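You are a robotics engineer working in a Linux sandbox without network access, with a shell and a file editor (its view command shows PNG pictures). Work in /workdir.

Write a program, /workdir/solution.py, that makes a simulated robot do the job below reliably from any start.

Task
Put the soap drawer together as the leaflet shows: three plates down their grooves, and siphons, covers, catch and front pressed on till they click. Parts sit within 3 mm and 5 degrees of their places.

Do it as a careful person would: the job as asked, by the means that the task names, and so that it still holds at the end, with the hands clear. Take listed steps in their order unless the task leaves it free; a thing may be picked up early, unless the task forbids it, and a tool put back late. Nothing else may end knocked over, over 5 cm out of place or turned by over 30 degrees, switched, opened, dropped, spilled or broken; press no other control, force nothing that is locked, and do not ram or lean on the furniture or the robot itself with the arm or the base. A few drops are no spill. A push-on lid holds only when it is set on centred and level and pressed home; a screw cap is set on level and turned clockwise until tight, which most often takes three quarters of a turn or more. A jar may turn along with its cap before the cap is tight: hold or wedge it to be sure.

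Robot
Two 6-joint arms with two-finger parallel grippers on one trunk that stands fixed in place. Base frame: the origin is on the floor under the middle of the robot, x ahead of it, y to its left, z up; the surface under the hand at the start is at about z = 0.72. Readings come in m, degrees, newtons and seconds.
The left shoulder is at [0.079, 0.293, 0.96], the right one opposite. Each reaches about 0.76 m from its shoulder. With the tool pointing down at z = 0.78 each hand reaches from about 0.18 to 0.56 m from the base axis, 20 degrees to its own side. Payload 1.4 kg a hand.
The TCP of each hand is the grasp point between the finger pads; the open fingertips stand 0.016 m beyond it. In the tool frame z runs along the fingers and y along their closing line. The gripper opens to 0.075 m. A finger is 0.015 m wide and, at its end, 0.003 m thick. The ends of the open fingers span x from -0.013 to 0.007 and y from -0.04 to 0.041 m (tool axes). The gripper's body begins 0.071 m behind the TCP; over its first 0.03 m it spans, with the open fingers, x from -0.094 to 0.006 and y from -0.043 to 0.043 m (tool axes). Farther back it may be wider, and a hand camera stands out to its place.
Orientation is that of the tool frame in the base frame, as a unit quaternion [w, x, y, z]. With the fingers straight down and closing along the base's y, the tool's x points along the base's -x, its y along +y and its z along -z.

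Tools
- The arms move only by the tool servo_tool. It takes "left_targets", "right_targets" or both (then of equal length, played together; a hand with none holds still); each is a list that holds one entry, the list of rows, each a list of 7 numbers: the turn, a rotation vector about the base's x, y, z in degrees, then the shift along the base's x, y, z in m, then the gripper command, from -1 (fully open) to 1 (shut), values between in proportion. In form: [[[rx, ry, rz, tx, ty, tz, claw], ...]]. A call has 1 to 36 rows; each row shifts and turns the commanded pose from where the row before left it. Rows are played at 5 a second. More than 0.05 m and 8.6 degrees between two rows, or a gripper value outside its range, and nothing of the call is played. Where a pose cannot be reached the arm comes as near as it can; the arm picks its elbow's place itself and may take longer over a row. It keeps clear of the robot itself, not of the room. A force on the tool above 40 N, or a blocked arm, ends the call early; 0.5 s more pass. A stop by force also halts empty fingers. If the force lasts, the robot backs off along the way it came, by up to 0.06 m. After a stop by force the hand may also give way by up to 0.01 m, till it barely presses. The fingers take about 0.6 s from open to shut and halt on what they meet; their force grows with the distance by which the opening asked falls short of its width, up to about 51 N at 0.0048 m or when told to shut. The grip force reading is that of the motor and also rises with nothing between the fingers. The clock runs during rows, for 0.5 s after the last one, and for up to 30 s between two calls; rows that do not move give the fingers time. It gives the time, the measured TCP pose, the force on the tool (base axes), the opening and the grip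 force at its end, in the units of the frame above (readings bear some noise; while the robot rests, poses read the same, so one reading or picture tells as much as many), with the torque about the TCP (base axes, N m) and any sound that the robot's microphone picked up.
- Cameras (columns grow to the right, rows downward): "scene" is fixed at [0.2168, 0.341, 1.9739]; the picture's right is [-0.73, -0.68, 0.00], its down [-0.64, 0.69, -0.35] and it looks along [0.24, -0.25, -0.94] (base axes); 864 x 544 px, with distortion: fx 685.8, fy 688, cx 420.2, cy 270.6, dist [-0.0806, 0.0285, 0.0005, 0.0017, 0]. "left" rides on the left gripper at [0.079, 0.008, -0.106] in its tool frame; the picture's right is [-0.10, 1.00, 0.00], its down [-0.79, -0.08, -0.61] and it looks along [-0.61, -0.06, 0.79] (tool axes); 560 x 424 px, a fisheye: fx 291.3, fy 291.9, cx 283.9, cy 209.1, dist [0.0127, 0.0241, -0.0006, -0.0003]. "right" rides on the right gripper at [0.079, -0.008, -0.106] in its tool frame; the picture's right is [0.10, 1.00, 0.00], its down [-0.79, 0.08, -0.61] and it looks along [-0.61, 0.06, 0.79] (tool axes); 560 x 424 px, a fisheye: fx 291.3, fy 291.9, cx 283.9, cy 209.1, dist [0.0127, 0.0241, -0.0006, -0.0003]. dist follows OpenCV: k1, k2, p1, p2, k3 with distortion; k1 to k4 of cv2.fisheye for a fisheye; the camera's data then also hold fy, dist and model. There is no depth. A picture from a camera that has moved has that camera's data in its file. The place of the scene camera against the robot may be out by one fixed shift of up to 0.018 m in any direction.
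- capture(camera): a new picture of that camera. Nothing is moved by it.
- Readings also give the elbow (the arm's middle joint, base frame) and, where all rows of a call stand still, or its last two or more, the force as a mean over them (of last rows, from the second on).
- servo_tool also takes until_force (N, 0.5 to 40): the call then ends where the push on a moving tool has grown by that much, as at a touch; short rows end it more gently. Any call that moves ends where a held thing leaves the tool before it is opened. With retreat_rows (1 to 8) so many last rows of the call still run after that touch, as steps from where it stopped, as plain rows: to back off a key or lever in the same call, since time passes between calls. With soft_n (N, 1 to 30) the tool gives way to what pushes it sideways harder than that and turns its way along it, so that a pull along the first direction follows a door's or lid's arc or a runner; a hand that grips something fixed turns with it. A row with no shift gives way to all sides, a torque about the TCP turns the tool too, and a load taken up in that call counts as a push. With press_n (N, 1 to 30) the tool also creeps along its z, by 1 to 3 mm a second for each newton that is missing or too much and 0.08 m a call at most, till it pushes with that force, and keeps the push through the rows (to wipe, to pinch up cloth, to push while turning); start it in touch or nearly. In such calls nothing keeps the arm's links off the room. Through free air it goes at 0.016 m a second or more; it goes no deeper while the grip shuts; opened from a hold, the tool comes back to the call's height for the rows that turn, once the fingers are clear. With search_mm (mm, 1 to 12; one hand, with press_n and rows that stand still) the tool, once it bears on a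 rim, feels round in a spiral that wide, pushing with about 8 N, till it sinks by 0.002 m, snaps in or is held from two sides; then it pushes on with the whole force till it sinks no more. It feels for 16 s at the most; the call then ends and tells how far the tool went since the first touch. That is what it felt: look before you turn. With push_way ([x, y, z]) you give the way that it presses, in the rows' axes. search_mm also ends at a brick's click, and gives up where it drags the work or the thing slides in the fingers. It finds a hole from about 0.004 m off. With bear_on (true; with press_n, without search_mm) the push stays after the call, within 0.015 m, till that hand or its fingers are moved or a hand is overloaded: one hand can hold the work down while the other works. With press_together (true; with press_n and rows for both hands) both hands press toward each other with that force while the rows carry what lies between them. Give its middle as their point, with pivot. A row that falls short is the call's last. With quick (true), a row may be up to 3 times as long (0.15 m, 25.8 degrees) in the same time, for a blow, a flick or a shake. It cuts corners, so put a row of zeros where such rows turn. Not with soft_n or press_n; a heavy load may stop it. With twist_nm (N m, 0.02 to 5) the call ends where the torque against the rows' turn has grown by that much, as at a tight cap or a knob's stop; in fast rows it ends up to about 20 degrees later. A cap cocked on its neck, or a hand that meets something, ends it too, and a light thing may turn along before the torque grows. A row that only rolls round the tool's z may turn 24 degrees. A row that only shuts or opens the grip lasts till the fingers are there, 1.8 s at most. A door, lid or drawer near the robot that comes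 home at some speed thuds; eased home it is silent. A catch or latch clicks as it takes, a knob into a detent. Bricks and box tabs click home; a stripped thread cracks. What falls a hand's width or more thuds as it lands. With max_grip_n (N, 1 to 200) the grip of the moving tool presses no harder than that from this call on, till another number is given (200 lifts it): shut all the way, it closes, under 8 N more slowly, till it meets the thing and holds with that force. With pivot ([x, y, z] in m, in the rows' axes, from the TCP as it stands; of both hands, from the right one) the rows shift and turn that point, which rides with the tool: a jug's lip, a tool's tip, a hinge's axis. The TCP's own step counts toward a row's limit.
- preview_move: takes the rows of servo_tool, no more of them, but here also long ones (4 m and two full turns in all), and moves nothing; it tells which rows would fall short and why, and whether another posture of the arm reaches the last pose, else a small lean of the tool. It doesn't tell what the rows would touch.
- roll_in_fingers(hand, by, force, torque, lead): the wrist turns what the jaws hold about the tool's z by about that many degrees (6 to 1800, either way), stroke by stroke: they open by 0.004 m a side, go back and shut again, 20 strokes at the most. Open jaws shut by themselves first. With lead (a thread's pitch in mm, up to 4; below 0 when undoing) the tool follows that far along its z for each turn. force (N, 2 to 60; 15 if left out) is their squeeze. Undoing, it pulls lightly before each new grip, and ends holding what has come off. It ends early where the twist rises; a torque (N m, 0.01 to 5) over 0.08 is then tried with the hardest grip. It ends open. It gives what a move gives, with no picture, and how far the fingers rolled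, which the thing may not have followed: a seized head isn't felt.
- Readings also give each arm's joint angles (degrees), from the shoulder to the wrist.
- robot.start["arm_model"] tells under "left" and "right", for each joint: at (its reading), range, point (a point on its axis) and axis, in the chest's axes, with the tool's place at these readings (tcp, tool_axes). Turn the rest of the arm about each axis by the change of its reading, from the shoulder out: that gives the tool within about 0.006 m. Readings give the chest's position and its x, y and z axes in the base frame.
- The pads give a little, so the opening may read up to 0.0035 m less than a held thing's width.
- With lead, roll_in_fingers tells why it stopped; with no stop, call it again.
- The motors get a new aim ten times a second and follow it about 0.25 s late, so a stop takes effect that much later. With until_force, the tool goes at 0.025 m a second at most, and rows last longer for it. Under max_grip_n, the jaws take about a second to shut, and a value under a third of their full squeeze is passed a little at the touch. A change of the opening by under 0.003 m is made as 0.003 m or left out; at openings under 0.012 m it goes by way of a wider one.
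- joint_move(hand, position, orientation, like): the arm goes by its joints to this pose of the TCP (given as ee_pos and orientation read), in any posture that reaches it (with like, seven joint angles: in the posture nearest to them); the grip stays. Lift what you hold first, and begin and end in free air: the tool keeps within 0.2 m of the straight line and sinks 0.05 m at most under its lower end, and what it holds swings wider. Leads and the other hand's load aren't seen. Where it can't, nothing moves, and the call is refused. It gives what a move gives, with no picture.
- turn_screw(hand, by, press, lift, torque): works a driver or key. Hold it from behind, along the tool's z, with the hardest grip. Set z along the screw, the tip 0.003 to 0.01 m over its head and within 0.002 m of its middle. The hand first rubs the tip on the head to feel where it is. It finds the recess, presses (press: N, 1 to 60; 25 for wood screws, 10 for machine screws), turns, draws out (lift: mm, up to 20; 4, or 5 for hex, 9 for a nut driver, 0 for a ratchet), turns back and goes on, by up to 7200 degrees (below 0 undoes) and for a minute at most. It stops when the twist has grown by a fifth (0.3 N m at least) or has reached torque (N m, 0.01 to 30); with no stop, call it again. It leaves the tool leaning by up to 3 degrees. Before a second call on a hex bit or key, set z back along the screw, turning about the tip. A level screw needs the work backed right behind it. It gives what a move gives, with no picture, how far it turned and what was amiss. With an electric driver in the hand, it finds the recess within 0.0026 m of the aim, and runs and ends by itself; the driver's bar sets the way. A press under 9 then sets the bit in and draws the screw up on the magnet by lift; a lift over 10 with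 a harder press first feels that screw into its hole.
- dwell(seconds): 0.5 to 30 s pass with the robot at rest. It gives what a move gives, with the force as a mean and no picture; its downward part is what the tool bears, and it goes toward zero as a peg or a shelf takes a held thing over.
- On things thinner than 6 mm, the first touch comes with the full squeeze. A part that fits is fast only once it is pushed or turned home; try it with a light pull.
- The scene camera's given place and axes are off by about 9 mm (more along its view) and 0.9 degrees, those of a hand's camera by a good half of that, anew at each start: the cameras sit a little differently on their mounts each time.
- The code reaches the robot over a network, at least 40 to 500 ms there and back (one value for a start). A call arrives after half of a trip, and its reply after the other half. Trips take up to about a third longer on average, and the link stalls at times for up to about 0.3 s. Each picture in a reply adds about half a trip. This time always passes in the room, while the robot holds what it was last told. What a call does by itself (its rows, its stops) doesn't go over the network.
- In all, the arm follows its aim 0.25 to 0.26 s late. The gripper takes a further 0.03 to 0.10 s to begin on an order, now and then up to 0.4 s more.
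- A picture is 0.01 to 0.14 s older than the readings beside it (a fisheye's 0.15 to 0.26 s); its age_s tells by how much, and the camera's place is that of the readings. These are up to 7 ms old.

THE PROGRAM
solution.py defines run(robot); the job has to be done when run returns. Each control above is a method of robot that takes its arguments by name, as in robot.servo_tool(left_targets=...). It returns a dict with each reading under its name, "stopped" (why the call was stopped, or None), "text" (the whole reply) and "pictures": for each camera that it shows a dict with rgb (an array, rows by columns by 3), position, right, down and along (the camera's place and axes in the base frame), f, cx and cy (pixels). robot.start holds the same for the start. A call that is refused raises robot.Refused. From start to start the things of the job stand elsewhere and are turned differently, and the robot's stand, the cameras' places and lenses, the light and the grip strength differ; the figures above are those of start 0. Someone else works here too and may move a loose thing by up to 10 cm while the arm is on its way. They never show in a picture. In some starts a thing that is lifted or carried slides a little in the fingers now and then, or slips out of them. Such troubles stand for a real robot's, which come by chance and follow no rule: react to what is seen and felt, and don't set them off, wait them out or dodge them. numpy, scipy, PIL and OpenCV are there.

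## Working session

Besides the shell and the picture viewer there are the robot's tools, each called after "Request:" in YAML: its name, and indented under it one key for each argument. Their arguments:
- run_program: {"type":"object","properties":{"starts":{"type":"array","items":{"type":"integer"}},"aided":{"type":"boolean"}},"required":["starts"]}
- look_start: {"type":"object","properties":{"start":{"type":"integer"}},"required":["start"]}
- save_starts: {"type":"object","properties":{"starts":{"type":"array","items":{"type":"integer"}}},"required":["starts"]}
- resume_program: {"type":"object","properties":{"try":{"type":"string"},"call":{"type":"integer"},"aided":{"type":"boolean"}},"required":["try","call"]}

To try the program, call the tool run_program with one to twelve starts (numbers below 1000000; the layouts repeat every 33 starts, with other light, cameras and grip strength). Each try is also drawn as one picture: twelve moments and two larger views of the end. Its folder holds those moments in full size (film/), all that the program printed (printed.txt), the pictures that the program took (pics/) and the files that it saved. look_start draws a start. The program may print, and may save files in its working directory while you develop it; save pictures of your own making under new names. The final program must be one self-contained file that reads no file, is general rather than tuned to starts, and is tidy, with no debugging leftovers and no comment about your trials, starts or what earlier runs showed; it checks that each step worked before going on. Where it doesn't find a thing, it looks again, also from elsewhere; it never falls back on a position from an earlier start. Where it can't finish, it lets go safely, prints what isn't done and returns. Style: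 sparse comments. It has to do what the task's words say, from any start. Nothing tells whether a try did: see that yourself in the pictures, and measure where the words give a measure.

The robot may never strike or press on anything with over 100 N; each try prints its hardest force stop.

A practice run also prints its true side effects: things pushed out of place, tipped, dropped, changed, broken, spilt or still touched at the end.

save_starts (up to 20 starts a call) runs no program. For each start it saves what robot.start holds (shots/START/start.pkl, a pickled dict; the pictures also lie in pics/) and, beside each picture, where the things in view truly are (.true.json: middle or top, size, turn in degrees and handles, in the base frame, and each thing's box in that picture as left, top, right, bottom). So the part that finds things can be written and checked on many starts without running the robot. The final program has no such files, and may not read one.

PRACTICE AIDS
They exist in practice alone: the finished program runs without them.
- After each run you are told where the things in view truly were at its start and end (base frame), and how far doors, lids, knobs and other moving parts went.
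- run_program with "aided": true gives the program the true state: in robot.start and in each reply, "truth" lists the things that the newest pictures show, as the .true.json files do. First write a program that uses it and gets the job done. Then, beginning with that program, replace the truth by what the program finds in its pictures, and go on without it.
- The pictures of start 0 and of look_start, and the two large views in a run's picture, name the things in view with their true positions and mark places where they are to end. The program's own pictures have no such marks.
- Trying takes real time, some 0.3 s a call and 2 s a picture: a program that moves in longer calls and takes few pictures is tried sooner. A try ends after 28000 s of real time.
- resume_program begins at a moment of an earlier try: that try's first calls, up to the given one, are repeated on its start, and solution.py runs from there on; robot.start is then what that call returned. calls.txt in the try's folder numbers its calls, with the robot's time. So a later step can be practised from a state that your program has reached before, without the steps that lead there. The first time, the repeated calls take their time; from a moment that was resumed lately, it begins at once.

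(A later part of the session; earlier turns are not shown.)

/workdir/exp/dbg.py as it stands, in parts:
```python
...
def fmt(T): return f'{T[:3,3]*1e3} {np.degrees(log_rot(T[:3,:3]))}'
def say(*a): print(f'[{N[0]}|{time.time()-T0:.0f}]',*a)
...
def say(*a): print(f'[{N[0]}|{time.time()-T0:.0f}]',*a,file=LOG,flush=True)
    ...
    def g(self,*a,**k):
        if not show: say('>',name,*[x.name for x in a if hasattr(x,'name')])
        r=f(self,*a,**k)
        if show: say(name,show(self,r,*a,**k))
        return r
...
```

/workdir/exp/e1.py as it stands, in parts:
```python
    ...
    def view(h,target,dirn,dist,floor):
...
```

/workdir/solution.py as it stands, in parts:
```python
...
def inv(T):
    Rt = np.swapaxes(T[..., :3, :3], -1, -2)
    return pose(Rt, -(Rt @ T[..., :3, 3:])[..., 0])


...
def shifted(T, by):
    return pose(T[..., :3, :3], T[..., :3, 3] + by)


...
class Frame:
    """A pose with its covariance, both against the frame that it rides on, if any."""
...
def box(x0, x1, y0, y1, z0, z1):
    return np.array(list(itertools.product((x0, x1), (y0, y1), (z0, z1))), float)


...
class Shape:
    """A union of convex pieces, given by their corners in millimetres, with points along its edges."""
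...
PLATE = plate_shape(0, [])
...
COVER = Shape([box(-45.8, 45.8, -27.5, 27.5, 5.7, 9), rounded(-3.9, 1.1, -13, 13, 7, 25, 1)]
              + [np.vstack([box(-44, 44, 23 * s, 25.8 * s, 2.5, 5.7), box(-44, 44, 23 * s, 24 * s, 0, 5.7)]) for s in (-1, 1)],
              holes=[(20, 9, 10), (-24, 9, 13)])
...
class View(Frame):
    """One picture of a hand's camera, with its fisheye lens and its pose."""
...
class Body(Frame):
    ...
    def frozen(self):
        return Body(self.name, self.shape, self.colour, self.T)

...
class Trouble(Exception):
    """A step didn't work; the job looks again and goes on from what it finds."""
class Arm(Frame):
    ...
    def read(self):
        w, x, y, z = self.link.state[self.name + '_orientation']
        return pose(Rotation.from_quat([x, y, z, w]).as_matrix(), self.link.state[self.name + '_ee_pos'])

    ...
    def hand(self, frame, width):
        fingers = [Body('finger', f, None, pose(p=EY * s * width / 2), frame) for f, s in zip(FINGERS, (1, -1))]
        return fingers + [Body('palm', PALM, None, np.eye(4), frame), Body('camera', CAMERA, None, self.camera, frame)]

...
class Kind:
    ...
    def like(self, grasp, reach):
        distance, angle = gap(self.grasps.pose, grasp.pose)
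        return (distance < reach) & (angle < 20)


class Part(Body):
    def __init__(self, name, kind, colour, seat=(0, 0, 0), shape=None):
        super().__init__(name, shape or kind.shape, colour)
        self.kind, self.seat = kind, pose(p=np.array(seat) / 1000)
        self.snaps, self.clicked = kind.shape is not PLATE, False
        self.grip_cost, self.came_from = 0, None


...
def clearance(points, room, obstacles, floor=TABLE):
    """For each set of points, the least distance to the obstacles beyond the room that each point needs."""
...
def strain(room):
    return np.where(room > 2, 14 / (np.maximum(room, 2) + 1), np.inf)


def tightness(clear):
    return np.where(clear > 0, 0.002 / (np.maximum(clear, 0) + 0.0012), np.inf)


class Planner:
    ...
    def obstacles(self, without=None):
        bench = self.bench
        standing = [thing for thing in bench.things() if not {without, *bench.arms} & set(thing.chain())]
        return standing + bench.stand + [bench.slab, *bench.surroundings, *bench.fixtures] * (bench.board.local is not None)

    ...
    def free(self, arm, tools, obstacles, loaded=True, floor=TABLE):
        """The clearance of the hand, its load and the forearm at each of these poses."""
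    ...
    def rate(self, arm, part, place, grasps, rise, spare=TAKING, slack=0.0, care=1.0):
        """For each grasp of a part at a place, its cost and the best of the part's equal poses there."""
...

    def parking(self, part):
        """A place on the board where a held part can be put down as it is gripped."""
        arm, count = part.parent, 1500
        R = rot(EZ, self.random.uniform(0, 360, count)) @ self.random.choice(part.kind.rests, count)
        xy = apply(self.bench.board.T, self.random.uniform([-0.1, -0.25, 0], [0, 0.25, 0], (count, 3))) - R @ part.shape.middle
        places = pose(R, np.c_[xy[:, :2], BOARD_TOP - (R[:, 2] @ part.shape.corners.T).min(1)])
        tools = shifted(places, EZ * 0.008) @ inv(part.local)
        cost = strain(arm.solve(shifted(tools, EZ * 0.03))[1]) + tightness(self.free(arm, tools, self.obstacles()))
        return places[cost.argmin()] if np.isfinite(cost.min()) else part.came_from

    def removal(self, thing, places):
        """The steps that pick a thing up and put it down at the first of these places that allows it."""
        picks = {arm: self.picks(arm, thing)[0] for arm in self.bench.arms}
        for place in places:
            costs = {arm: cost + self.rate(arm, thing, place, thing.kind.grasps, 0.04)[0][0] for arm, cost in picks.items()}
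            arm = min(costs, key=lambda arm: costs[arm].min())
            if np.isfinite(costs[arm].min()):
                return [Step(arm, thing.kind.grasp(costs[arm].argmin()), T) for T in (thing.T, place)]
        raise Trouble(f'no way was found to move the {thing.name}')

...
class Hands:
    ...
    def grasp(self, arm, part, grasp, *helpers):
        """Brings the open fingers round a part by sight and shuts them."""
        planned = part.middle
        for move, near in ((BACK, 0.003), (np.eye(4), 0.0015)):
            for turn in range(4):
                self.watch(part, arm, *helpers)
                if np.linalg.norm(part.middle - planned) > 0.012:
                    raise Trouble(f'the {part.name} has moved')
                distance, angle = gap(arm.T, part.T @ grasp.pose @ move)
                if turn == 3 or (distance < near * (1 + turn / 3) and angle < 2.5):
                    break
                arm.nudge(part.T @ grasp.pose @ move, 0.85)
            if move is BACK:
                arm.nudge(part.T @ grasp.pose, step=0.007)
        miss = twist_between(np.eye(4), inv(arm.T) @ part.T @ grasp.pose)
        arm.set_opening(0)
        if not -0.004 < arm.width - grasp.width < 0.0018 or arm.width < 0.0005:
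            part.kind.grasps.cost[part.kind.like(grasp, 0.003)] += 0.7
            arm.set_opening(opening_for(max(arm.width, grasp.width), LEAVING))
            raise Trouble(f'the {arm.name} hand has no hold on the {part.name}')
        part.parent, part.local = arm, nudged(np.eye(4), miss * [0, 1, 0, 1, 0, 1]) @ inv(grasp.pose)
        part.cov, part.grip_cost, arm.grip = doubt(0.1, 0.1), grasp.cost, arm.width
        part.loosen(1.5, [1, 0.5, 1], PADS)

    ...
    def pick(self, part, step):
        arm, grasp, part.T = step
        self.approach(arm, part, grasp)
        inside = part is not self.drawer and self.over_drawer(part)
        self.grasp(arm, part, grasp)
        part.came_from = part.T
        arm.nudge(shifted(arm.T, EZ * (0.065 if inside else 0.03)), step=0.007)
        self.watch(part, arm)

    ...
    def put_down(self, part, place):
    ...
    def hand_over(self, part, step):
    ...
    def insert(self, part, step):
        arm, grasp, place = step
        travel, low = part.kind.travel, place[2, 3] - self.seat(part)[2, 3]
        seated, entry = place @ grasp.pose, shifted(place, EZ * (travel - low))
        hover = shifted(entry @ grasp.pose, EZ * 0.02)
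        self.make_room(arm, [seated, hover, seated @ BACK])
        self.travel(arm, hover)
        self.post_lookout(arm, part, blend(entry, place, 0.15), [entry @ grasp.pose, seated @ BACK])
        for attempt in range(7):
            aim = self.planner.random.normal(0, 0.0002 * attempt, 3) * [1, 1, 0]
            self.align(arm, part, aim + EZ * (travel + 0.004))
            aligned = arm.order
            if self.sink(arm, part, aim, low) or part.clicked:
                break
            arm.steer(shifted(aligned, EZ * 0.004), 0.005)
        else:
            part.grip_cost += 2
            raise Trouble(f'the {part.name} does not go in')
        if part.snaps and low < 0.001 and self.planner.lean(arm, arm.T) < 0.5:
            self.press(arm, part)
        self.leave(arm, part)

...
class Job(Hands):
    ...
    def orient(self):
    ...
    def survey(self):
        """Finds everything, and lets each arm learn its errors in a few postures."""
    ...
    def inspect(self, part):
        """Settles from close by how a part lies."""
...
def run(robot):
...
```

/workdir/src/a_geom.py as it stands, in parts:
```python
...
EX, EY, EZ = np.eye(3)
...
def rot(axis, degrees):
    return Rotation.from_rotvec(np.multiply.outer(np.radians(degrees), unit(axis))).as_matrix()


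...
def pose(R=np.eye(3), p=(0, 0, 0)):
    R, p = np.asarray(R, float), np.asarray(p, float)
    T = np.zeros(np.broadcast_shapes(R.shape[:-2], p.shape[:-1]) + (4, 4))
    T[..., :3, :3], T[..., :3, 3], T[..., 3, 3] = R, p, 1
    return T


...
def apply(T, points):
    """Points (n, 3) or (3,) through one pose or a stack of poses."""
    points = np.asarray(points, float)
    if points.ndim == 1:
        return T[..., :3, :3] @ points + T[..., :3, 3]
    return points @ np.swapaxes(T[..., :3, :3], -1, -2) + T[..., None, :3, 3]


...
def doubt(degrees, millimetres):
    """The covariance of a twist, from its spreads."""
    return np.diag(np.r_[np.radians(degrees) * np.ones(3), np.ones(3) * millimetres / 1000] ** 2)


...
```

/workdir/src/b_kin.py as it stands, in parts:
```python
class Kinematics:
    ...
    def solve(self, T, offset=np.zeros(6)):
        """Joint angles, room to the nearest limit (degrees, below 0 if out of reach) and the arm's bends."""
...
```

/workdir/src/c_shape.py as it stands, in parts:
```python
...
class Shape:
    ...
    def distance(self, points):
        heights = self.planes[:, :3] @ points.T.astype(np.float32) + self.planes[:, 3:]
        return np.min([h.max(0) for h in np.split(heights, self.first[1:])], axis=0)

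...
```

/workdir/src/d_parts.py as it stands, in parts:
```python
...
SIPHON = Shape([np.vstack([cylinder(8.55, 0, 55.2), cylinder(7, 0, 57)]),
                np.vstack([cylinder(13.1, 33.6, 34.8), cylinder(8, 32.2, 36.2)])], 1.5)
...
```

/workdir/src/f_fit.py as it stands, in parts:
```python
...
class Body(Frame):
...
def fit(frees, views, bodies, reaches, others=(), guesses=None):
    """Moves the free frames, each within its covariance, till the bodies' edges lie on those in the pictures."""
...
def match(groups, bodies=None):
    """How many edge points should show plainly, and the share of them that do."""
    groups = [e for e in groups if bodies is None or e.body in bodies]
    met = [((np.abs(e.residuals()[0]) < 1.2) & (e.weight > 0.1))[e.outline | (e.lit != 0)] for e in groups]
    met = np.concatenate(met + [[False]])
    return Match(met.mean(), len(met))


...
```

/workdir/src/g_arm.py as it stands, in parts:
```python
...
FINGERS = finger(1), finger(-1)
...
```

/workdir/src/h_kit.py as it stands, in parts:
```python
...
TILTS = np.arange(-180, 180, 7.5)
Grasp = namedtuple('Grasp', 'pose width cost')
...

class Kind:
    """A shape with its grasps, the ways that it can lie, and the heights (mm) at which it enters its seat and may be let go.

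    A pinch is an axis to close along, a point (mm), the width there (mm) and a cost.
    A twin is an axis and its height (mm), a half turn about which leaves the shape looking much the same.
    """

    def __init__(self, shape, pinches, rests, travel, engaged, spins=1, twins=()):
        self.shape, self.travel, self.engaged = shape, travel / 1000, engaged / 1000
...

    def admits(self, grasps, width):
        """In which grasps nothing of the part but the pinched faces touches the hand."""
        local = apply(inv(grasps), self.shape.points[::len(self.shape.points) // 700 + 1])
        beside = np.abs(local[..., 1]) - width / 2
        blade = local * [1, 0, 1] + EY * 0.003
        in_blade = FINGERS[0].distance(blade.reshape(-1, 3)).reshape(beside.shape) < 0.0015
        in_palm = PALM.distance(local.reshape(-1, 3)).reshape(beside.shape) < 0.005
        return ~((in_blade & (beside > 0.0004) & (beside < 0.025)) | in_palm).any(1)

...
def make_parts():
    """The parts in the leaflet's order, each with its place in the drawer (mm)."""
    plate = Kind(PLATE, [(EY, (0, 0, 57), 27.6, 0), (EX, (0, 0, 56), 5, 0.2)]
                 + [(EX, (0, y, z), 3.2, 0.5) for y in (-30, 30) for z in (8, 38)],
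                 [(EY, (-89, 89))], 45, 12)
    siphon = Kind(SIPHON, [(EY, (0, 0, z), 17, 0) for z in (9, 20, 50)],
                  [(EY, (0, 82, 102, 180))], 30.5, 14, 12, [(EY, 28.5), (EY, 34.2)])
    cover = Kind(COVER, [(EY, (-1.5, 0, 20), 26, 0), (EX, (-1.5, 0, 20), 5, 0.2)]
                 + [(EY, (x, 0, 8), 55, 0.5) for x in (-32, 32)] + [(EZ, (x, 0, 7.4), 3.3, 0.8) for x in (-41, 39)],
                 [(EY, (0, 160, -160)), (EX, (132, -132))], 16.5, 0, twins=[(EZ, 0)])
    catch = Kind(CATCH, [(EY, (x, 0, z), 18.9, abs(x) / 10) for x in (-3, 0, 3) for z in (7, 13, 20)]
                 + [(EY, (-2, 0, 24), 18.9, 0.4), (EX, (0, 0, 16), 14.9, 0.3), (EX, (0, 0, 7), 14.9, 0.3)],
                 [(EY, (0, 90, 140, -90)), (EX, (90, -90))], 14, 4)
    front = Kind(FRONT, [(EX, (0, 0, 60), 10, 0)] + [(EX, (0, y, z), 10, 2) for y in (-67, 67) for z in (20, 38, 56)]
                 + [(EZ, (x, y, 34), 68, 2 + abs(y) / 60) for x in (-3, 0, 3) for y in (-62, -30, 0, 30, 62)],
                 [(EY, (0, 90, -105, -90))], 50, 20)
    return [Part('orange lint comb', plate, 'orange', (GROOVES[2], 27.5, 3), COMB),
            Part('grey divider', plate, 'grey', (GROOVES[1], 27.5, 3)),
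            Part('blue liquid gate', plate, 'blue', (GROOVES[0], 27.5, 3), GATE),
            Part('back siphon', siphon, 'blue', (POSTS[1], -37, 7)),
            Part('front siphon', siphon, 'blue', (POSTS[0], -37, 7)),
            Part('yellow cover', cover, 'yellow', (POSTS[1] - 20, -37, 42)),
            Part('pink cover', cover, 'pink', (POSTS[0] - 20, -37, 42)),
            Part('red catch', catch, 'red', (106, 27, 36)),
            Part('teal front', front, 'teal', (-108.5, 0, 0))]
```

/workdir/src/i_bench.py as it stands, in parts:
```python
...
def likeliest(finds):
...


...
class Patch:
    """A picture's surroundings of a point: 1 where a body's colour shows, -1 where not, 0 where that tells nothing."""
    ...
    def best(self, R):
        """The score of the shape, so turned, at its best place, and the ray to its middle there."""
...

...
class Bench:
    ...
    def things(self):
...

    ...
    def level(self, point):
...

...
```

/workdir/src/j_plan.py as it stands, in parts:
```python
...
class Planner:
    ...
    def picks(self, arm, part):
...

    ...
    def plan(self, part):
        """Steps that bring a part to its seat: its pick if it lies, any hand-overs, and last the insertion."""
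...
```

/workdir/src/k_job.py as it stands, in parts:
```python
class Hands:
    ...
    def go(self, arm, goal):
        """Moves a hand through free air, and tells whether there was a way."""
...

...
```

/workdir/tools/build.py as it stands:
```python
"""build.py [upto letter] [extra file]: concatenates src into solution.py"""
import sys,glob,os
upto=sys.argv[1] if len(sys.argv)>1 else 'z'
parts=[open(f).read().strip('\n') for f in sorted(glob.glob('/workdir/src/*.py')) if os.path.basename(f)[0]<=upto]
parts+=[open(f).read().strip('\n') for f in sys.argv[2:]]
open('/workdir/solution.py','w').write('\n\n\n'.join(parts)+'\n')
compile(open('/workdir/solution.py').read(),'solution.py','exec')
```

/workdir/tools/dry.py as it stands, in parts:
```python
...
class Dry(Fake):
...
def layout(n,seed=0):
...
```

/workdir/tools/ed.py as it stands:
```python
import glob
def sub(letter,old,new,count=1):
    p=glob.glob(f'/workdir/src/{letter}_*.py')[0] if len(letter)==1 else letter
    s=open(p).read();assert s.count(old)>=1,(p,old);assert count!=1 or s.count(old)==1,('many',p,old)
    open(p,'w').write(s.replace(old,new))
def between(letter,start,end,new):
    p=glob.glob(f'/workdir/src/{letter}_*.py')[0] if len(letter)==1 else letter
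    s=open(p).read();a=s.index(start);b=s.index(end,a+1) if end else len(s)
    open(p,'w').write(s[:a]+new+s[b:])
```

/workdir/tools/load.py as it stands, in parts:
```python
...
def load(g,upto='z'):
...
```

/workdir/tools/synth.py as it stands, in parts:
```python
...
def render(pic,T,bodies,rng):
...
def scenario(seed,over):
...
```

```bash
cd /workdir/tools && PYTHONPATH=. python3 - <<'E'
from ed import *
between('i',"    def search(self, body","    def rim_places",'''    def outlined(self, shape, rests, level, patches):
        """A few different poses in which a shape's outline encloses most of its colour."""
        ranked, poses, axes = [], [], slice(2, 3) if shape is SIPHON else slice(0, 3)
        for R in (R for rest in rests for R in rot(EZ, np.arange(0, 360, 12)) @ rest):
            scores, rays = zip(*(patch.best(R) for patch in patches))
            across = [max(s, 1) * (np.eye(3) - np.outer(r, r)) for s, r in zip(scores, rays)]
            across.append((1 if rests is LEANS else 30) * np.outer(EZ, EZ))
            through = [patch.T[:3, 3] for patch in patches] + [EZ * (level - ((shape.corners - shape.middle) @ R[2]).min())]
            middle = np.linalg.solve(sum(across), sum(A @ p for A, p in zip(across, through)))
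            ranked.append((sum(scores), pose(R, middle - R @ shape.middle)))
        for _, T in sorted(ranked, key=lambda r: -r[0]):
            if len(poses) < 8 and all((T * kept)[:3, axes].sum(0).min() < 0.8 for kept in poses):
                poses.append(T)
        return poses

    def search(self, body, rests, point, views, guesses=()):
        """The pose near a point that best explains the views, or None."""
        others = [other for other in self.things() + self.fixtures if other is not body]
        patches = [Patch(view, body, point, others) for view in views]
        span = max(view.focal[0] * body.shape.radius / patch.range for view, patch in zip(views, patches))
        rough = doubt([5, 5, 10], 6) if len(views) > 1 else doubt([0.5, 0.5, 10], [6, 6, 0.5])

        def judge(T, cov=doubt(2, 2)):
            trial = Body(body.name, body.shape, body.colour, T)
            trial.cov = cov
            share, due = match(fit([trial], views, [trial], np.geomspace(max(3, span / 8), 2, 5), others))
            score, most = np.sum([patch.score(trial.T) for patch in patches], 0)
            sunk = -self.slab.distance(apply(trial.T, body.shape.corners)).min()
            merit = max(score, most / 2) * (1 + share) ** 2 * np.interp(sunk, [0.003, 0.005], [1, 0.7])
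            coloured = score > max(0.4 * most, 30) and share > (0.5 if rests is LEANS else 0.3)
            return Find(merit, share, trial.T) if coloured or share > 0.6 and due > 100 else None

        poses = self.outlined(body.shape, rests, self.level(point), patches)
        found = likeliest([*map(judge, guesses), *(judge(T, rough) for T in poses)])
        return found and likeliest([found, *(judge(found.T @ twin) for twin in body.kind.twins)])

''')
E
cat > t1.py <<'E'
from synth import *
rng=np.random.default_rng(1)
for seed in range(12):
    job,rb,part,T=scenario(seed%3,0);B=job.bench
    R=rot(EZ,rng.uniform(0,360))@part.kind.rests[seed%2];m=np.r_[rng.uniform([.47,-.12],[.6,.05]) if seed<8 else rng.uniform([.28,-.28],[.36,-.2]),0]
    m[2]=B.level(m)-((part.shape.corners-part.shape.middle)@R[2]).min();part.local=pose(R,m-R@part.shape.middle);part.astray=False
    t=time.time();P=[job.planner.picks(a,part)[0] for a in job.arms];steps=job.planner.plan(part)
    print(part.name,(m*1e3).round(),R[:,2].round(1),[(int(np.isfinite(c).sum()),round(float(c.min()),1)) for c in P],' '.join(map(gtxt,steps)) or 'NONE',f'{time.time()-t:.0f}s')
E
OMP_NUM_THREADS=1 python3 t1.py & OMP_NUM_THREADS=1 python3 synth.py 1 5 9 14; OMP_NUM_THREADS=1 python3 synth.py 0 5; wait
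```

```text
orange lint comb [594. -95. 730.] [1.  0.1 0. ] [(0, inf), (0, inf)] NONE 0s
grey divider [511. -48. 730.] [ 0.9 -0.3  0. ] [(0, inf), (0, inf)] NONE 0s
blue liquid gate [523. -27. 730.] [-0.5  0.9  0. ] [(0, inf), (0, inf)] NONE 0s
orange lint comb [568. -29. 730.] [1.  0.2 0. ] [(0, inf), (0, inf)] NONE 0s
grey divider [572. -68. 730.] [ 0.5 -0.9  0. ] [(0, inf), (0, inf)] NONE 0s
blue liquid gate [487. -51. 730.] [-1.   0.3  0. ] [(0, inf), (0, inf)] NONE 0s
orange lint comb [504.   8. 730.] [-0.3 -1.   0. ] [(0, inf), (0, inf)] NONE 0s
grey divider [533.  47. 730.] [-0.2  1.   0. ] [(0, inf), (0, inf)] NONE 0s
blue liquid gate [ 338. -237.  722.] [-1.   0.2  0. ] [(0, inf), (0, inf)] NONE 0s
orange lint comb [ 293. -202.  722.] [-0.2  1.   0. ] [(0, inf), (0, inf)] NONE 0s
grey divider [ 289. -230.  722.] [1.  0.1 0. ] [(0, inf), (0, inf)] NONE 0s
blue liquid gate [ 329. -207.  722.] [ 0.2 -1.   0. ] [(0, inf), (0, inf)] NONE 0s
5 yellow co in drawer [48, -19, 60] lean 41: found 3/37 insp 0.2/0 plan l3/21 r26/39 r26/8 | 4 pics 12s
9 orange li in drawer [25, 14, 49] lean 5: found 8/15 insp 6.8/2 WRONG plan r28/4 l3/66 r28/49 r28/7 | 4 pics 12s
14 yellow co in drawer [28, -17, 51] lean 19: found 11/178 insp 10.2/179 WRONG plan NONE | 4 pics 5s
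5 yellow co in drawer [131, -48, 12] lean 1: found 11/179 insp 0.2/0 plan l55/3 r26/83 r26/30 | 4 pics 11s
```

```bash
cd /workdir/tools && PYTHONPATH=. python3 - <<'E'
from ed import *
between('h',"class Kind:","    def admits",'''def poses_round(axis, point, depth):
    """Poses of the tool that close along an axis on a point, which lies so far beyond the TCP (mm)."""
    z = np.tile(rot(axis, TILTS) @ (EX if axis[2] else -EZ), (2, 1))
    y = np.repeat([axis, -axis], len(TILTS), axis=0)
    return pose(np.stack([np.cross(y, z), y, z], -1), np.array(point) / 1000) @ pose(p=-EZ * depth / 1000)


class Kind:
    """A shape with its grasps, the ways that it can lie, and the heights (mm) at which it enters its seat and may be let go.

    A pinch is an axis to close along, a point (mm), the width there (mm) and a cost.
    A skim is a pinch of a plate that lies flat, in which the fingertips end before they reach its far face.
    A twin is an axis and its height (mm), a half turn about which leaves the shape looking much the same.
    """

    def __init__(self, shape, pinches, rests, travel, engaged, spins=1, twins=(), skims=()):
        self.shape, self.travel, self.engaged = shape, travel / 1000, engaged / 1000
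        self.spins = pose(rot(EZ, np.arange(spins) * 180 / spins))
        self.twins = [pose(rot(axis, 180), 2 * EZ * height / 1000) for axis, height in twins]
        self.rests = [rot(axis, tilt) for axis, tilts in rests for tilt in tilts]
        sets = [(poses_round(axis, point, depth), width / 1000, cost + extra)
                for axis, point, width, cost in pinches for depth, extra in ((5, 0), (8, 0.2), (11.5, 1))]
        for (axis, point, width, cost), R, short in itertools.product(skims, self.rests, (0.2, 0.8, 1.4)):
            grasps = poses_round(axis, point, 14)
            grasps = grasps[grasps[:, :3, 2] @ R[2] < -0.7]
            rise = (shape.corners @ R[2]).min() + short / 1000 - (apply(grasps, FINGERS[0].corners) @ R[2]).min(1)
            sets.append((pose(p=np.outer(rise, R[2])) @ grasps, width / 1000, cost + 6 * short))
        found = [(T, width, cost) for grasps, width, cost in sets for T in grasps[self.admits(grasps, width)]]
        self.grasps = Grasp(*map(np.array, zip(*found)))

''')
sub('h',"[(EY, (-89, 89))], 45, 12)","[(EY, (-89, 89))], 45, 12, skims=[(EY, (0, 0, 55), 27.6, 2), (EZ, (0, -30, 22), 44, 4), (EZ, (0, 30, 22), 44, 4)])")
E
sed -n 43,52p ../src/a_geom.py
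OMP_NUM_THREADS=1 python3 t1.py & OMP_NUM_THREADS=1 python3 synth.py 0 0 1 11; wait
```

```text
def pose(R=np.eye(3), p=(0, 0, 0)):
    R, p = np.asarray(R, float), np.asarray(p, float)
    T = np.zeros(np.broadcast_shapes(R.shape[:-2], p.shape[:-1]) + (4, 4))
    T[..., :3, :3], T[..., :3, 3], T[..., 3, 3] = R, p, 1
    return T


def inv(T):
    Rt = np.swapaxes(T[..., :3, :3], -1, -2)
    return pose(Rt, -(Rt @ T[..., :3, 3:])[..., 0])
orange lint comb [594. -95. 730.] [1.  0.1 0. ] [(0, inf), (8, 11.2)] r28/31 l3/36 r28/74 r28/8 1s
grey divider [511. -48. 730.] [ 0.9 -0.3  0. ] [(32, 10.3), (23, 10.1)] r28/31 l3/51 r28/50 r28/8 1s
blue liquid gate [523. -27. 730.] [-0.5  0.9  0. ] [(15, 10.5), (2, 20.6)] l28/22 r3/21 l28/65 l28/8 1s
orange lint comb [568. -29. 730.] [1.  0.2 0. ] [(13, 12.9), (16, 10.3)] r28/31 l3/70 r28/52 r28/8 1s
grey divider [572. -68. 730.] [ 0.5 -0.9  0. ] [(0, inf), (16, 15.7)] r44/38 l5/58 l5/0 3s
blue liquid gate [487. -51. 730.] [-1.   0.3  0. ] [(25, 15.6), (14, 15.1)] l44/45 r28/50 r28/23 1s
orange lint comb [504.   8. 730.] [-0.3 -1.   0. ] [(32, 10.5), (22, 10.3)] r28/14 l3/61 r28/79 r28/8 2s
grey divider [533.  47. 730.] [-0.2  1.   0. ] [(6, 15.7), (5, 16.4)] l44/30 r3/53 l28/77 l28/8 2s
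blue liquid gate [ 338. -237.  722.] [-1.   0.2  0. ] [(2, 18.2), (86, 10.0)] r28/1 l3/67 r28/55 r28/8 2s
orange lint comb [ 293. -202.  722.] [-0.2  1.   0. ] [(9, 10.4), (50, 10.2)] r28/23 l3/48 r28/65 r28/8 2s
grey divider [ 289. -230.  722.] [1.  0.1 0. ] [(8, 15.9), (90, 10.0)] r44/45 l28/42 l28/8 1s
blue liquid gate [ 329. -207.  722.] [ 0.2 -1.   0. ] [(3, 15.1), (69, 10.0)] r28/6 l3/56 r28/62 r28/8 2s
0 orange li in drawer [-8, -116, 10] lean 0: found 22/89 insp 0.2/0 plan l28/1 r3/71 l28/72 l28/8 | 6 pics 34s
1 grey divi in drawer [-160, -107, 9] lean 11: found 0/0 insp 0.2/0 plan l44/26 r3/71 l28/36 l28/8 | 4 pics 5s
11 blue liqu in drawer [-20, -204, 20] lean 14: found 0/1 insp 0.1/0 plan l44/17 r3/68 l28/63 l28/15 | 4 pics 5s
```

```bash
cd /workdir/tools && PYTHONPATH=. python3 - <<'E'
from ed import *
between('j',"    def parking(self","    def removal",'''    def parking(self, part):
        """A place on the board where a held part can be put down as it is gripped, or else as low as the hand allows."""
        arm, count, uniform = part.parent, 1500, self.random.uniform
        for rests in (part.kind.rests, LEANS):
            R = rot(EZ, uniform(0, 360, count)) @ self.random.choice(rests, count)
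            heights = -(R[:, 2] @ (part.shape.corners - part.shape.middle).T).min(1)
            middles = apply(self.bench.board.T, np.c_[uniform(-0.1, 0, count), uniform(-0.25, 0.25, count), heights])
            places = pose(R, middles - R @ part.shape.middle)
            tools = shifted(places, EZ * 0.008) @ inv(part.local)
            cost = strain(arm.solve(shifted(tools, EZ * 0.03))[1]) + tightness(self.free(arm, tools, self.obstacles()))
            if np.isfinite(cost.min()):
                return places[(cost + 200 * heights).argmin()]
        raise Trouble(f'there is no room to put the {part.name} down')

''')
sub('h',"""        self.snaps, self.clicked = kind.shape is not PLATE, False
        self.grip_cost, self.came_from = 0, None
""","""        self.snaps, self.clicked, self.grip_cost = kind.shape is not PLATE, False, 0
""")
sub('h',"""        return (distance < reach) & (angle < 20)
""","""        return (distance < reach) & (angle < 20)

    def discourage(self, grasp):
        self.grasps.cost[self.like(grasp, 0.003)] += 0.7
""")
sub('k',"            part.kind.grasps.cost[part.kind.like(grasp, 0.003)] += 0.7\n","            part.kind.discourage(grasp)\n")
sub('k',"        part.came_from = part.T\n","")
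sub('k',"for attempt in range(7):","for attempt in range(6):")
sub('k',"            part.grip_cost += 2\n","            part.kind.discourage(grasp)\n            part.astray = True\n")
E
cat > ../exp/lay.py <<'E'
# practice set-up: before its turn each plate is laid flat and each cover is laid on its back
def lay(job,part,rests):
    P,B=job.planner,job.bench;rng=np.random.default_rng(int(abs(B.board.T[1,3])*1e6)+len(part.name))
    job.inspect(part)
    for tries in range(60):
        R=rot(EZ,rng.uniform(0,360))@rests[rng.integers(len(rests))]
        m=apply(B.board.T,np.r_[rng.uniform(-.11,-.04),rng.uniform(-.07,.07),0]) if rng.random()<.7 else np.r_[rng.uniform(.29,.34),rng.uniform(.2,.26)*np.sign(part.middle[1]),0]
        m[2]=B.level(m)-((part.shape.corners-part.shape.middle)@R[2]).min();place=pose(R,m-R@part.shape.middle)
        if clearance(apply(shifted(place,EZ*.008),part.shape.points),.004,P.obstacles(part))<0: continue
        P.insertions=lambda arm,p,g,slack=0:(P.rate(arm,p,place,g,.03)[0][0]+g.cost,np.array([place]*len(g.cost)))
        steps=P.plan(part);del P.insertions
        if 1<len(steps)<=2+(part.shape is COVER) and steps[-1].grasp.cost<2: break
    else: return say('LAY none')
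    say('LAY',part.name,fmt(place))
    job.pick(part,steps[0])
    for s in steps[1:-1]: job.hand_over(part,s)
    job.put_down(part,place)
_assemble=Job.assemble;LAID=set()
def assemble(self,part):
    if part not in LAID and (part.shape is COVER or part.kind.shape is PLATE):
        LAID.add(part)
        try: lay(self,part,part.kind.rests[1:] if part.shape is COVER else [rot(EY,s*73) for s in (1,-1)])
        except Trouble as t: say('LAY trouble',t)
        say('LAY end');part.astray=part.parent is None
    return _assemble(self,part)
Job.assemble=assemble
E
cat > smoke.py <<'E'
"""runs the built solution.py (orient, survey, then the assembly with a perfect robot) on drawn pictures"""
from synth import *
import importlib.util
sp=importlib.util.spec_from_file_location('sol','/workdir/solution.py');os.chdir('/workdir/tmp');sol=importlib.util.module_from_spec(sp);sp.loader.exec_module(sol)
n=int(sys.argv[1]) if sys.argv[1:] else 3
ref,_=layout(n);B=ref.bench;rng=np.random.default_rng(0)
world=[b.frozen() for b in [B.board,*B.things(),*B.fixtures]]+[Body('s',Shape([box(-160,160,-330,330,-8,0)],100),'wood',B.board.T)]
rb=Dry(pickle.load(open(f'/workdir/shots/{n}/start.pkl','rb')));job=sol.Job(rb);cams={a.name:a.camera.copy() for a in job.arms}
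def capture(camera):
    a=job.arms[camera=='right'];robot=[b for x in job.arms for b in x.hand(Frame(x.read),x.width)[:3]]
    return dict(pictures={camera:render(rb.start['pictures'][camera],a.read@cams[camera],world+robot,rng)},text='',stopped=None)
rb.capture=capture;t=time.time()
job.orient();job.survey()
print([(p.name[:6],p.local is not None and int(min(np.linalg.norm(p.middle-q.middle) for q in B.things() if q.colour==p.colour)*1e3)) for p in [job.drawer]+job.parts])
for p in job.parts[3:]: job.inspect(p)
def look(*arms,at=None):
    vs=[]
    for a in arms: v=sol.View(rb.start['pictures'][a.name]);v.local=a.T@a.camera;vs.append(v)
    return vs,[]
job.bench.look=look;job.bench.search=lambda p,*a:sol.Find(1,1,p.T);g=job.grasp
def find(things):
    for p in things: p.astray=False
def grasp(arm,part,gr,*h): rb.want=gr.width;return g(arm,part,gr,*h)
def press(arm,part): part.clicked=True
job.grasp,job.press,job.find=grasp,press,find;job.orient=job.survey=lambda:None
for p in job.bench.things(): p.astray=False
sol.Job=lambda robot:job
sol.run(rb);print(rb.calls,'calls',round(time.time()-t),'s')
E
cd .. && python3 tools/build.py z exp/dbg.py exp/lay.py && cd tools && (OMP_NUM_THREADS=1 python3 dry.py 31 9 & OMP_NUM_THREADS=1 python3 smoke.py; wait); grep -E "LAY|TROUBLE" ../tmp/log.txt
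```

```text
31 dra:r58/23 com:r28/23 r28/23 div:r28/8 r28/8 gat:r28/8 r28/8 sip:r17/38 l17/56 l17/15 sip:l17/20 l17/68 cov:l5/8 l5/8 cov:l5/8 l5/8 cat:l15/0 l15/0 fro:r68/17 l10/61 l10/8 dra:r58/23 | 1803 rows 202 calls 181 pics 24s
9 dra:r58/23 com:r28/30 r28/30 div:r28/8 r28/8 gat:r28/23 r28/23 sip:r17/41 l17/81 r17/51 r17/15 sip:l17/29 l17/53 cov:l5/8 l5/8 cov:l5/30 l5/30 cat:l19/45 r19/58 r19/0 fro:r10/8 r10/8 dra:r58/23 | 1955 rows 214 calls 188 pics 27s
[('drawer', 0), ('orange', 0), ('grey d', 0), ('blue l', 0), ('back s', 1), ('front ', 0), ('yellow', 1), ('pink c', 2), ('red ca', 0), ('teal f', 0)]
The soap drawer is put together.
375 calls 111 s
[98|43] LAY orange lint comb [ 337.  -181.6  721.5] [ 61.9  53.1 -83.6]
[112|43] LAY end
[129|74] LAY grey divider [534.7  46.9 729.5] [-94.5  20.7 127.7]
[144|74] LAY end
[163|84] LAY blue liquid gate [ 337.  -181.6  721.5] [ 61.9  53.1 -83.6]
[177|84] LAY end
[257|101] LAY yellow cover [473.8  65.3 752.6] [  47.8 -153.4    8.4]
[278|101] LAY end
[306|104] LAY pink cover [313.9 224.3 744.6] [  87.1 -137.1   15.3]
[328|105] LAY end
```

Request:
run_program:
  starts: [301,302,303,304,305,306]

```text
start 301: the program ran to its end; ended at 1117 s after 428 calls; force stops 0; side effects: none; picture: runs/027_start301/film.png
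truly, at the start (base frame, m): blue liquid gate middle [0.507, -0.15, 0.76], turned -90.0 degrees; grey divider middle [0.507, -0.262, 0.76], turned -90.0 degrees; orange lint comb middle [0.565, -0.205, 0.76], turned -90.0 degrees; blue siphon cap middle [0.632, -0.126, 0.74], turned -115.0 degrees; pink well cover middle [0.477, 0.135, 0.74], turned -90.0 degrees; blue siphon cap middle [0.5, 0.342, 0.734], turned 152.0 degrees; yellow well cover middle [0.477, 0.223, 0.74], turned -90.0 degrees; red stop catch middle [0.453, 0.304, 0.735], turned -114.0 degrees; teal drawer front middle [0.444, -0.205, 0.762], turned -90.0 degrees; white soap drawer middle [0.541, 0.0, 0.753], turned -90.0 degrees; green work board middle [0.58, 0.0, 0.731], turned -90.0 degrees
truly, at the end (base frame, m): blue liquid gate middle [0.507, -0.15, 0.76], turned -90.0 degrees; grey divider middle [0.303, -0.252, 0.722], turned -134.0 degrees; orange lint comb middle [0.298, 0.071, 0.755], turned 176.0 degrees; blue siphon cap middle [0.632, -0.126, 0.74], turned -115.0 degrees; pink well cover middle [0.477, 0.135, 0.74], turned -90.0 degrees; blue siphon cap middle [0.5, 0.342, 0.734], turned 152.0 degrees; yellow well cover middle [0.477, 0.223, 0.74], turned -90.0 degrees; red stop catch middle [0.453, 0.304, 0.735], turned -114.0 degrees; teal drawer front middle [0.444, -0.205, 0.762], turned -90.0 degrees; yellow t-shirt middle [0.566, -0.482, 0.752], its own corners (two of the hem, then the upper outer ends) [[0.57, -0.561, 0.721], [0.562, -0.489, 0.721], [0.664, -0.433, 0.721], [0.489, -0.537, 0.721]], the middle of its top edge [0.588, -0.398, 0.725], 20% lying open
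Stopped: the grey divider has left its place.
Not done: grey divider, blue liquid gate, back siphon, front siphon, yellow cover, pink cover, red catch, teal front

start 302: the program ran to its end; ended at 1511 s after 546 calls; force stops 0; side effects: none; picture: runs/027_start302/film.png
truly, at the start (base frame, m): blue liquid gate middle [0.507, -0.1, 0.76], turned -90.0 degrees; grey divider middle [0.507, -0.212, 0.76], turned -90.0 degrees; orange lint comb middle [0.565, -0.155, 0.76], turned -90.0 degrees; blue siphon cap middle [0.65, 0.215, 0.74], turned -79.0 degrees; pink well cover middle [0.477, 0.185, 0.74], turned -90.0 degrees; blue siphon cap middle [0.368, 0.286, 0.734], turned 78.0 degrees; yellow well cover middle [0.477, 0.273, 0.74], turned -90.0 degrees; red stop catch middle [0.47, 0.342, 0.743], turned -90.0 degrees; teal drawer front middle [0.444, -0.155, 0.762], turned -90.0 degrees; white soap drawer middle [0.542, 0.05, 0.753], turned -90.0 degrees; green work board middle [0.58, 0.05, 0.731], turned -90.0 degrees
truly, at the end (base frame, m): blue liquid gate middle [0.499, -0.096, 0.76], turned -91.0 degrees; grey divider middle [0.311, -0.194, 0.722], turned -159.0 degrees; orange lint comb middle [0.297, 0.07, 0.755], turned -3.0 degrees; blue siphon cap middle [0.645, 0.216, 0.74], turned -135.0 degrees; pink well cover middle [0.474, 0.189, 0.74], turned -91.0 degrees; blue siphon cap middle [0.368, 0.286, 0.734], turned 78.0 degrees; yellow well cover middle [0.475, 0.277, 0.74], turned -91.0 degrees; red stop catch middle [0.469, 0.346, 0.743], turned -91.0 degrees; teal drawer front middle [0.434, -0.14, 0.762], turned -93.0 degrees; yellow t-shirt middle [0.566, -0.432, 0.752], its own corners (two of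 the hem, then the upper outer ends) [[0.57, -0.511, 0.721], [0.562, -0.439, 0.721], [0.664, -0.383, 0.721], [0.489, -0.487, 0.721]], the middle of its top edge [0.588, -0.348, 0.725], 20% lying open
Stopped: the grey divider has left its place.
Not done: grey divider, blue liquid gate, back siphon, front siphon, yellow cover, pink cover, red catch, teal front

start 303: the program ran to its end; ended at 2007 s after 1173 calls; force stops 1, the hardest at 42 N; side effects: none; picture: runs/027_start303/film.png
truly, at the start (base frame, m): blue liquid gate middle [0.507, -0.1, 0.76], turned -90.0 degrees; grey divider middle [0.507, -0.212, 0.76], turned -90.0 degrees; orange lint comb middle [0.565, -0.155, 0.76], turned -90.0 degrees; blue siphon cap middle [0.632, 0.253, 0.74], turned -115.0 degrees; pink well cover middle [0.477, 0.185, 0.74], turned -90.0 degrees; blue siphon cap middle [0.531, 0.453, 0.732], turned -94.0 degrees; yellow well cover middle [0.477, 0.273, 0.74], turned -90.0 degrees; red stop catch middle [0.47, 0.342, 0.743], turned -90.0 degrees; teal drawer front middle [0.444, -0.155, 0.762], turned -90.0 degrees; white soap drawer middle [0.542, 0.05, 0.753], turned -90.0 degrees; green work board middle [0.58, 0.05, 0.731], turned -90.0 degrees; yellow t-shirt middle [0.566, -0.432, 0.752], its own corners (two of the hem, then the upper outer ends) [[0.57, -0.511, 0.721], [0.562, -0.439, 0.721], [0.664, -0.383, 0.721], [0.489, -0.487, 0.721]], the middle of its top edge [0.588, -0.348, 0.725], 20% lying open
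truly, at the end (base frame, m): blue liquid gate middle [0.501, 0.075, 0.763], turned -90.0 degrees; grey divider middle [0.553, 0.074, 0.763], turned -90.0 degrees; orange lint comb middle [0.606, 0.074, 0.763], turned -90.0 degrees; blue siphon cap middle [0.601, 0.01, 0.763], turned -70.0 degrees; pink well cover middle [0.488, 0.011, 0.783], turned -91.0 degrees; blue siphon cap middle [0.508, 0.01, 0.763], turned 8.0 degrees; yellow well cover middle [0.581, 0.01, 0.783], turned -91.0 degrees; red stop catch middle [0.642, 0.073, 0.78], turned -90.0 degrees; teal drawer front middle [0.425, 0.048, 0.762], turned -90.0 degrees; yellow t-shirt middle [0.566, -0.432, 0.752], its own corners (two of the hem, then the upper outer ends) [[0.57, -0.511, 0.721], [0.562, -0.439, 0.721], [0.664, -0.383, 0.721], [0.489, -0.487, 0.721]], the middle of its top edge [0.588, -0.348, 0.725], 20% lying open
The soap drawer is put together.

start 304: the program ran to its end; ended at 1960 s after 1177 calls; force stops 0; side effects: none; picture: runs/027_start304/film.png
truly, at the start (base frame, m): blue liquid gate middle [0.507, -0.05, 0.76], turned -90.0 degrees; grey divider middle [0.507, -0.162, 0.76], turned -90.0 degrees; orange lint comb middle [0.565, -0.105, 0.76], turned -90.0 degrees; blue siphon cap middle [0.633, 0.203, 0.74], turned 134.0 degrees; pink well cover middle [0.477, 0.235, 0.74], turned -90.0 degrees; blue siphon cap middle [0.435, 0.472, 0.734], turned -145.0 degrees; yellow well cover middle [0.477, 0.323, 0.74], turned -90.0 degrees; red stop catch middle [0.47, 0.392, 0.743], turned -90.0 degrees; teal drawer front middle [0.444, -0.105, 0.762], turned -90.0 degrees; yellow t-shirt middle [0.566, -0.382, 0.752], its own corners (two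 of the hem, then the upper outer ends) [[0.57, -0.461, 0.721], [0.562, -0.389, 0.721], [0.664, -0.333, 0.721], [0.489, -0.437, 0.721]], the middle of its top edge [0.589, -0.298, 0.725], 20% lying open; white soap drawer middle [0.541, 0.1, 0.753], turned -90.0 degrees; green work board middle [0.58, 0.1, 0.731], turned -90.0 degrees
truly, at the end (base frame, m): blue liquid gate middle [0.5, 0.127, 0.763], turned -90.0 degrees; grey divider middle [0.552, 0.127, 0.763], turned 90.0 degrees; orange lint comb middle [0.603, 0.126, 0.763], turned -90.0 degrees; blue siphon cap middle [0.6, 0.062, 0.763], turned -40.0 degrees; pink well cover middle [0.487, 0.062, 0.783], turned -90.0 degrees; blue siphon cap middle [0.507, 0.062, 0.763], turned -44.0 degrees; yellow well cover middle [0.58, 0.062, 0.783], turned -90.0 degrees; red stop catch middle [0.639, 0.126, 0.78], turned -90.0 degrees; teal drawer front middle [0.423, 0.099, 0.762], turned -90.0 degrees; yellow t-shirt middle [0.566, -0.382, 0.752], its own corners (two of the hem, then the upper outer ends) [[0.57, -0.461, 0.721], [0.562, -0.389, 0.721], [0.664, -0.333, 0.721], [0.489, -0.437, 0.721]], the middle of its top edge [0.589, -0.298, 0.725], 20% lying open
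The soap drawer is put together.

start 305: the program ran to its end; ended at 1947 s after 1167 calls; force stops 0; side effects: none; picture: runs/027_start305/film.png
truly, at the start (base frame, m): blue liquid gate middle [0.507, -0.1, 0.76], turned -90.0 degrees; grey divider middle [0.507, -0.212, 0.76], turned -90.0 degrees; orange lint comb middle [0.565, -0.155, 0.76], turned -90.0 degrees; blue siphon cap middle [0.638, 0.251, 0.74], turned 123.0 degrees; pink well cover middle [0.477, 0.185, 0.74], turned -90.0 degrees; blue siphon cap middle [0.433, 0.417, 0.732], turned 17.0 degrees; yellow well cover middle [0.477, 0.273, 0.74], turned -90.0 degrees; red stop catch middle [0.48, 0.346, 0.735], turned -135.0 degrees; teal drawer front middle [0.444, -0.155, 0.762], turned -90.0 degrees; yellow t-shirt middle [0.566, -0.432, 0.752], its own corners (two of the hem, then the upper outer ends) [[0.57, -0.511, 0.721], [0.562, -0.439, 0.721], [0.664, -0.383, 0.721], [0.489, -0.487, 0.721]], the middle of its top edge [0.588, -0.348, 0.725], 20% lying open
truly, at the end (base frame, m): blue liquid gate middle [0.502, 0.076, 0.763], turned -90.0 degrees; grey divider middle [0.554, 0.075, 0.763], turned -90.0 degrees; orange lint comb middle [0.606, 0.075, 0.763], turned 90.0 degrees; blue siphon cap middle [0.603, 0.011, 0.763], turned -33.0 degrees; pink well cover middle [0.49, 0.011, 0.783], turned -90.0 degrees; blue siphon cap middle [0.51, 0.011, 0.763], turned 14.0 degrees; yellow well cover middle [0.583, 0.011, 0.783], turned -90.0 degrees; red stop catch middle [0.642, 0.075, 0.78], turned -90.0 degrees; teal drawer front middle [0.426, 0.048, 0.762], turned -90.0 degrees; yellow t-shirt middle [0.566, -0.432, 0.752], its own corners (two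 of the hem, then the upper outer ends) [[0.57, -0.511, 0.721], [0.562, -0.439, 0.721], [0.664, -0.383, 0.721], [0.489, -0.487, 0.721]], the middle of its top edge [0.588, -0.348, 0.725], 20% lying open
The soap drawer is put together.

start 306: the program ran to its end; ended at 2334 s after 1275 calls; force stops 0; side effects: none; picture: runs/027_start306/film.png
truly, at the start (base frame, m): blue liquid gate middle [0.557, -0.2, 0.76], turned -90.0 degrees; grey divider middle [0.557, -0.312, 0.76], turned -90.0 degrees; orange lint comb middle [0.615, -0.255, 0.76], turned -90.0 degrees; blue siphon cap middle [0.69, -0.186, 0.74], turned 150.0 degrees; pink well cover middle [0.527, 0.085, 0.74], turned -90.0 degrees; blue siphon cap middle [0.446, 0.251, 0.732], turned 150.0 degrees; yellow well cover middle [0.527, 0.173, 0.74], turned -90.0 degrees; red stop catch middle [0.517, 0.26, 0.735], turned 101.0 degrees; teal drawer front middle [0.494, -0.255, 0.762], turned -90.0 degrees
truly, at the end (base frame, m): blue liquid gate middle [0.551, -0.025, 0.763], turned 90.0 degrees; grey divider middle [0.603, -0.025, 0.763], turned 90.0 degrees; orange lint comb middle [0.655, -0.025, 0.763], turned -90.0 degrees; blue siphon cap middle [0.651, -0.09, 0.763], turned -5.0 degrees; pink well cover middle [0.538, -0.089, 0.783], turned -90.0 degrees; blue siphon cap middle [0.558, -0.089, 0.763], turned 42.0 degrees; yellow well cover middle [0.631, -0.09, 0.783], turned -91.0 degrees; red stop catch middle [0.691, -0.026, 0.78], turned -92.0 degrees; teal drawer front middle [0.475, -0.052, 0.762], turned -90.0 degrees; yellow t-shirt middle [0.616, -0.532, 0.752], its own corners (two of the hem, then the upper outer ends) [[0.62, -0.611, 0.721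], [0.612, -0.539, 0.721], [0.714, -0.483, 0.721], [0.539, -0.587, 0.721]], the middle of its top edge [0.638, -0.448, 0.725], 20% lying open
The soap drawer is put together.
```

```bash
cd /workdir; for n in 301 302 303 304 305 306; do echo == $n; grep -E "LAY [^e]|TROUBLE|stopped|heard: [^s]|locate.*False" runs/027_start$n/log.txt | cut -c1-130 | awk '!/locate/ || c++<2' | head -22; done
```

```text
== 301
[69|182] LAY orange lint comb [ 286.8 -220.5  721.5] [ 49.   60.9 -66.3]
[103|269] locate orange lint comb False
[111|292] locate orange lint comb False
[146|393] TROUBLE the orange lint comb has left its place
[297|765] LAY grey divider [ 281.9 -236.6  721.5] [ 27.6  69.3 -37.4]
[337|913] TROUBLE the grey divider has left its place
[354|976] TROUBLE the grey divider is not where it should be
[368|1016] TROUBLE the grey divider has left its place
[381|1062] TROUBLE no way was found to bring the grey divider to its place
[387|1085] TROUBLE the grey divider has left its place
[400|1182] TROUBLE the grey divider has left its place
[414|1278] TROUBLE the grey divider has left its place
[427|1357] TROUBLE the grey divider has left its place
== 302
[70|199] LAY orange lint comb [ 308.2 -211.8  721.5] [ 63.1  52.3 -85.2]
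[102|282] locate orange lint comb False
[110|304] locate orange lint comb False
[164|425] TROUBLE the right hand has no hold on the orange lint comb
[172|454] TROUBLE the orange lint comb has left its place
[236|629] TROUBLE the right hand has no hold on the orange lint comb
[262|683] TROUBLE the right hand has no hold on the orange lint comb
[283|736] TROUBLE the right hand has no hold on the orange lint comb
[360|940] LAY grey divider [ 307.8 -172.   721.5] [ 43.2  63.7 -58.4]
[397|1038] TROUBLE the grey divider has left its place
[417|1155] TROUBLE the grey divider has left its place
[445|1355] TROUBLE the grey divider has left its place
[465|1455] TROUBLE the grey divider has left its place
[485|1571] TROUBLE the grey divider has left its place
[505|1677] TROUBLE the grey divider has left its place
[525|1790] TROUBLE the grey divider has left its place
[545|1900] TROUBLE the grey divider has left its place
== 303
[69|171] LAY orange lint comb [469.5 111.9 729.5] [ 43.3  63.6 -58.6]
[203|487] LAY grey divider [ 314.8 -184.   721.5] [ 32.8  67.7 -44.3]
[231|568] locate grey divider False
[246|630] TROUBLE the grey divider has left its place
[271|693] TROUBLE the right hand has no hold on the grey divider
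[387|969] LAY blue liquid gate [479.1  54.6 729.5] [ 49.   60.9 -66.2]
[735|1759] LAY yellow cover [331.1 211.4 744.1] [ 70.3 145.4 -12.4]
[881|2084] LAY pink cover [307.4 211.  744.1] [ 53.9 151.6  -9.5]
[1059|2472] servo_tool ['stopped in row 3 (left hand): the force on the tool passed its limit at 42 N (the readings are from after
== 304
[76|161] LAY orange lint comb [465.1  79.  729.5] [-44.1  63.3  59.6]
[203|466] LAY grey divider [529.4 177.3 729.5] [ 62.3  52.9 -84.1]
[331|772] LAY blue liquid gate [465.1  79.  729.5] [-44.1  63.3  59.6]
[350|823] servo_tool ['heard: thud', 'stopped in row 26 (left hand): the held thing left the tool; the commanded pose is now the m
[350|823] TROUBLE the left arm was stopped on its way
[350|823] LAY trouble the left arm was stopped on its way
[351|827] TROUBLE the blue liquid gate has slipped out
[685|1564] LAY yellow cover [484.8  63.2 752.6] [-176.7   -4.5  -31.2]
[839|1902] LAY pink cover [531.8  69.  752.1] [171.8  28.5 -30.3]
[1113|2520] servo_tool ['stopped in row 8 (right hand): the held thing left the tool; the commanded pose is now the measured one']
[1113|2520] TROUBLE the right arm was stopped on its way
[1137|2594] servo_tool ['stopped in row 6 (right hand): the held thing left the tool; the commanded pose is now the measured one']
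[1137|2594] TROUBLE the right arm was stopped on its way
== 305
[70|170] LAY orange lint comb [ 351.3 -208.   721.5] [  76.6   41.2 -103.5]
[86|214] servo_tool ['stopped in row 17 (right hand): the held thing left the tool; the commanded pose is now the measured one']
[86|214] TROUBLE the right arm was stopped on its way
[86|214] LAY trouble the right arm was stopped on its way
[89|227] TROUBLE the orange lint comb has slipped out
[96|240] locate orange lint comb False
[104|267] locate orange lint comb False
[229|568] LAY grey divider [546.2  32.  729.5] [-94.5  20.6 127.8]
[361|903] LAY blue liquid gate [509.9  66.1 729.5] [ 51.3  59.7 -69.3]
[372|933] TROUBLE the blue liquid gate is not where it should be
[372|933] LAY trouble the blue liquid gate is not where it should be
[622|1447] LAY yellow cover [529.8 -21.6 752.1] [-176.3    7.4   31.1]
[737|1695] TROUBLE the yellow cover is not where it should be
[843|1936] LAY pink cover [320.4 252.2 744.6] [-157.9  -63.8  -27.8]
[900|2042] TROUBLE the right arm was stopped on its way
== 306
[73|169] LAY orange lint comb [ 325.3 -218.7  721.5] [ 51.6  59.5 -69.8]
[121|277] TROUBLE the right hand has no hold on the orange lint comb
[148|341] TROUBLE the right hand has no hold on the orange lint comb
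[249|607] LAY grey divider [ 289.  -184.5  721.5] [ 22.2  70.6 -30. ]
[382|960] LAY blue liquid gate [ 325.3 -218.7  721.5] [ 51.6  59.5 -69.8]
[442|1085] TROUBLE the right hand has no hold on the blue liquid gate
[469|1147] TROUBLE the right hand has no hold on the blue liquid gate
[774|1868] LAY yellow cover [584.9  19.3 752.1] [-176.4    6.4   31.1]
[932|2233] LAY pink cover [320.9 260.4 744.6] [ 102.3 -127.5   18. ]
```

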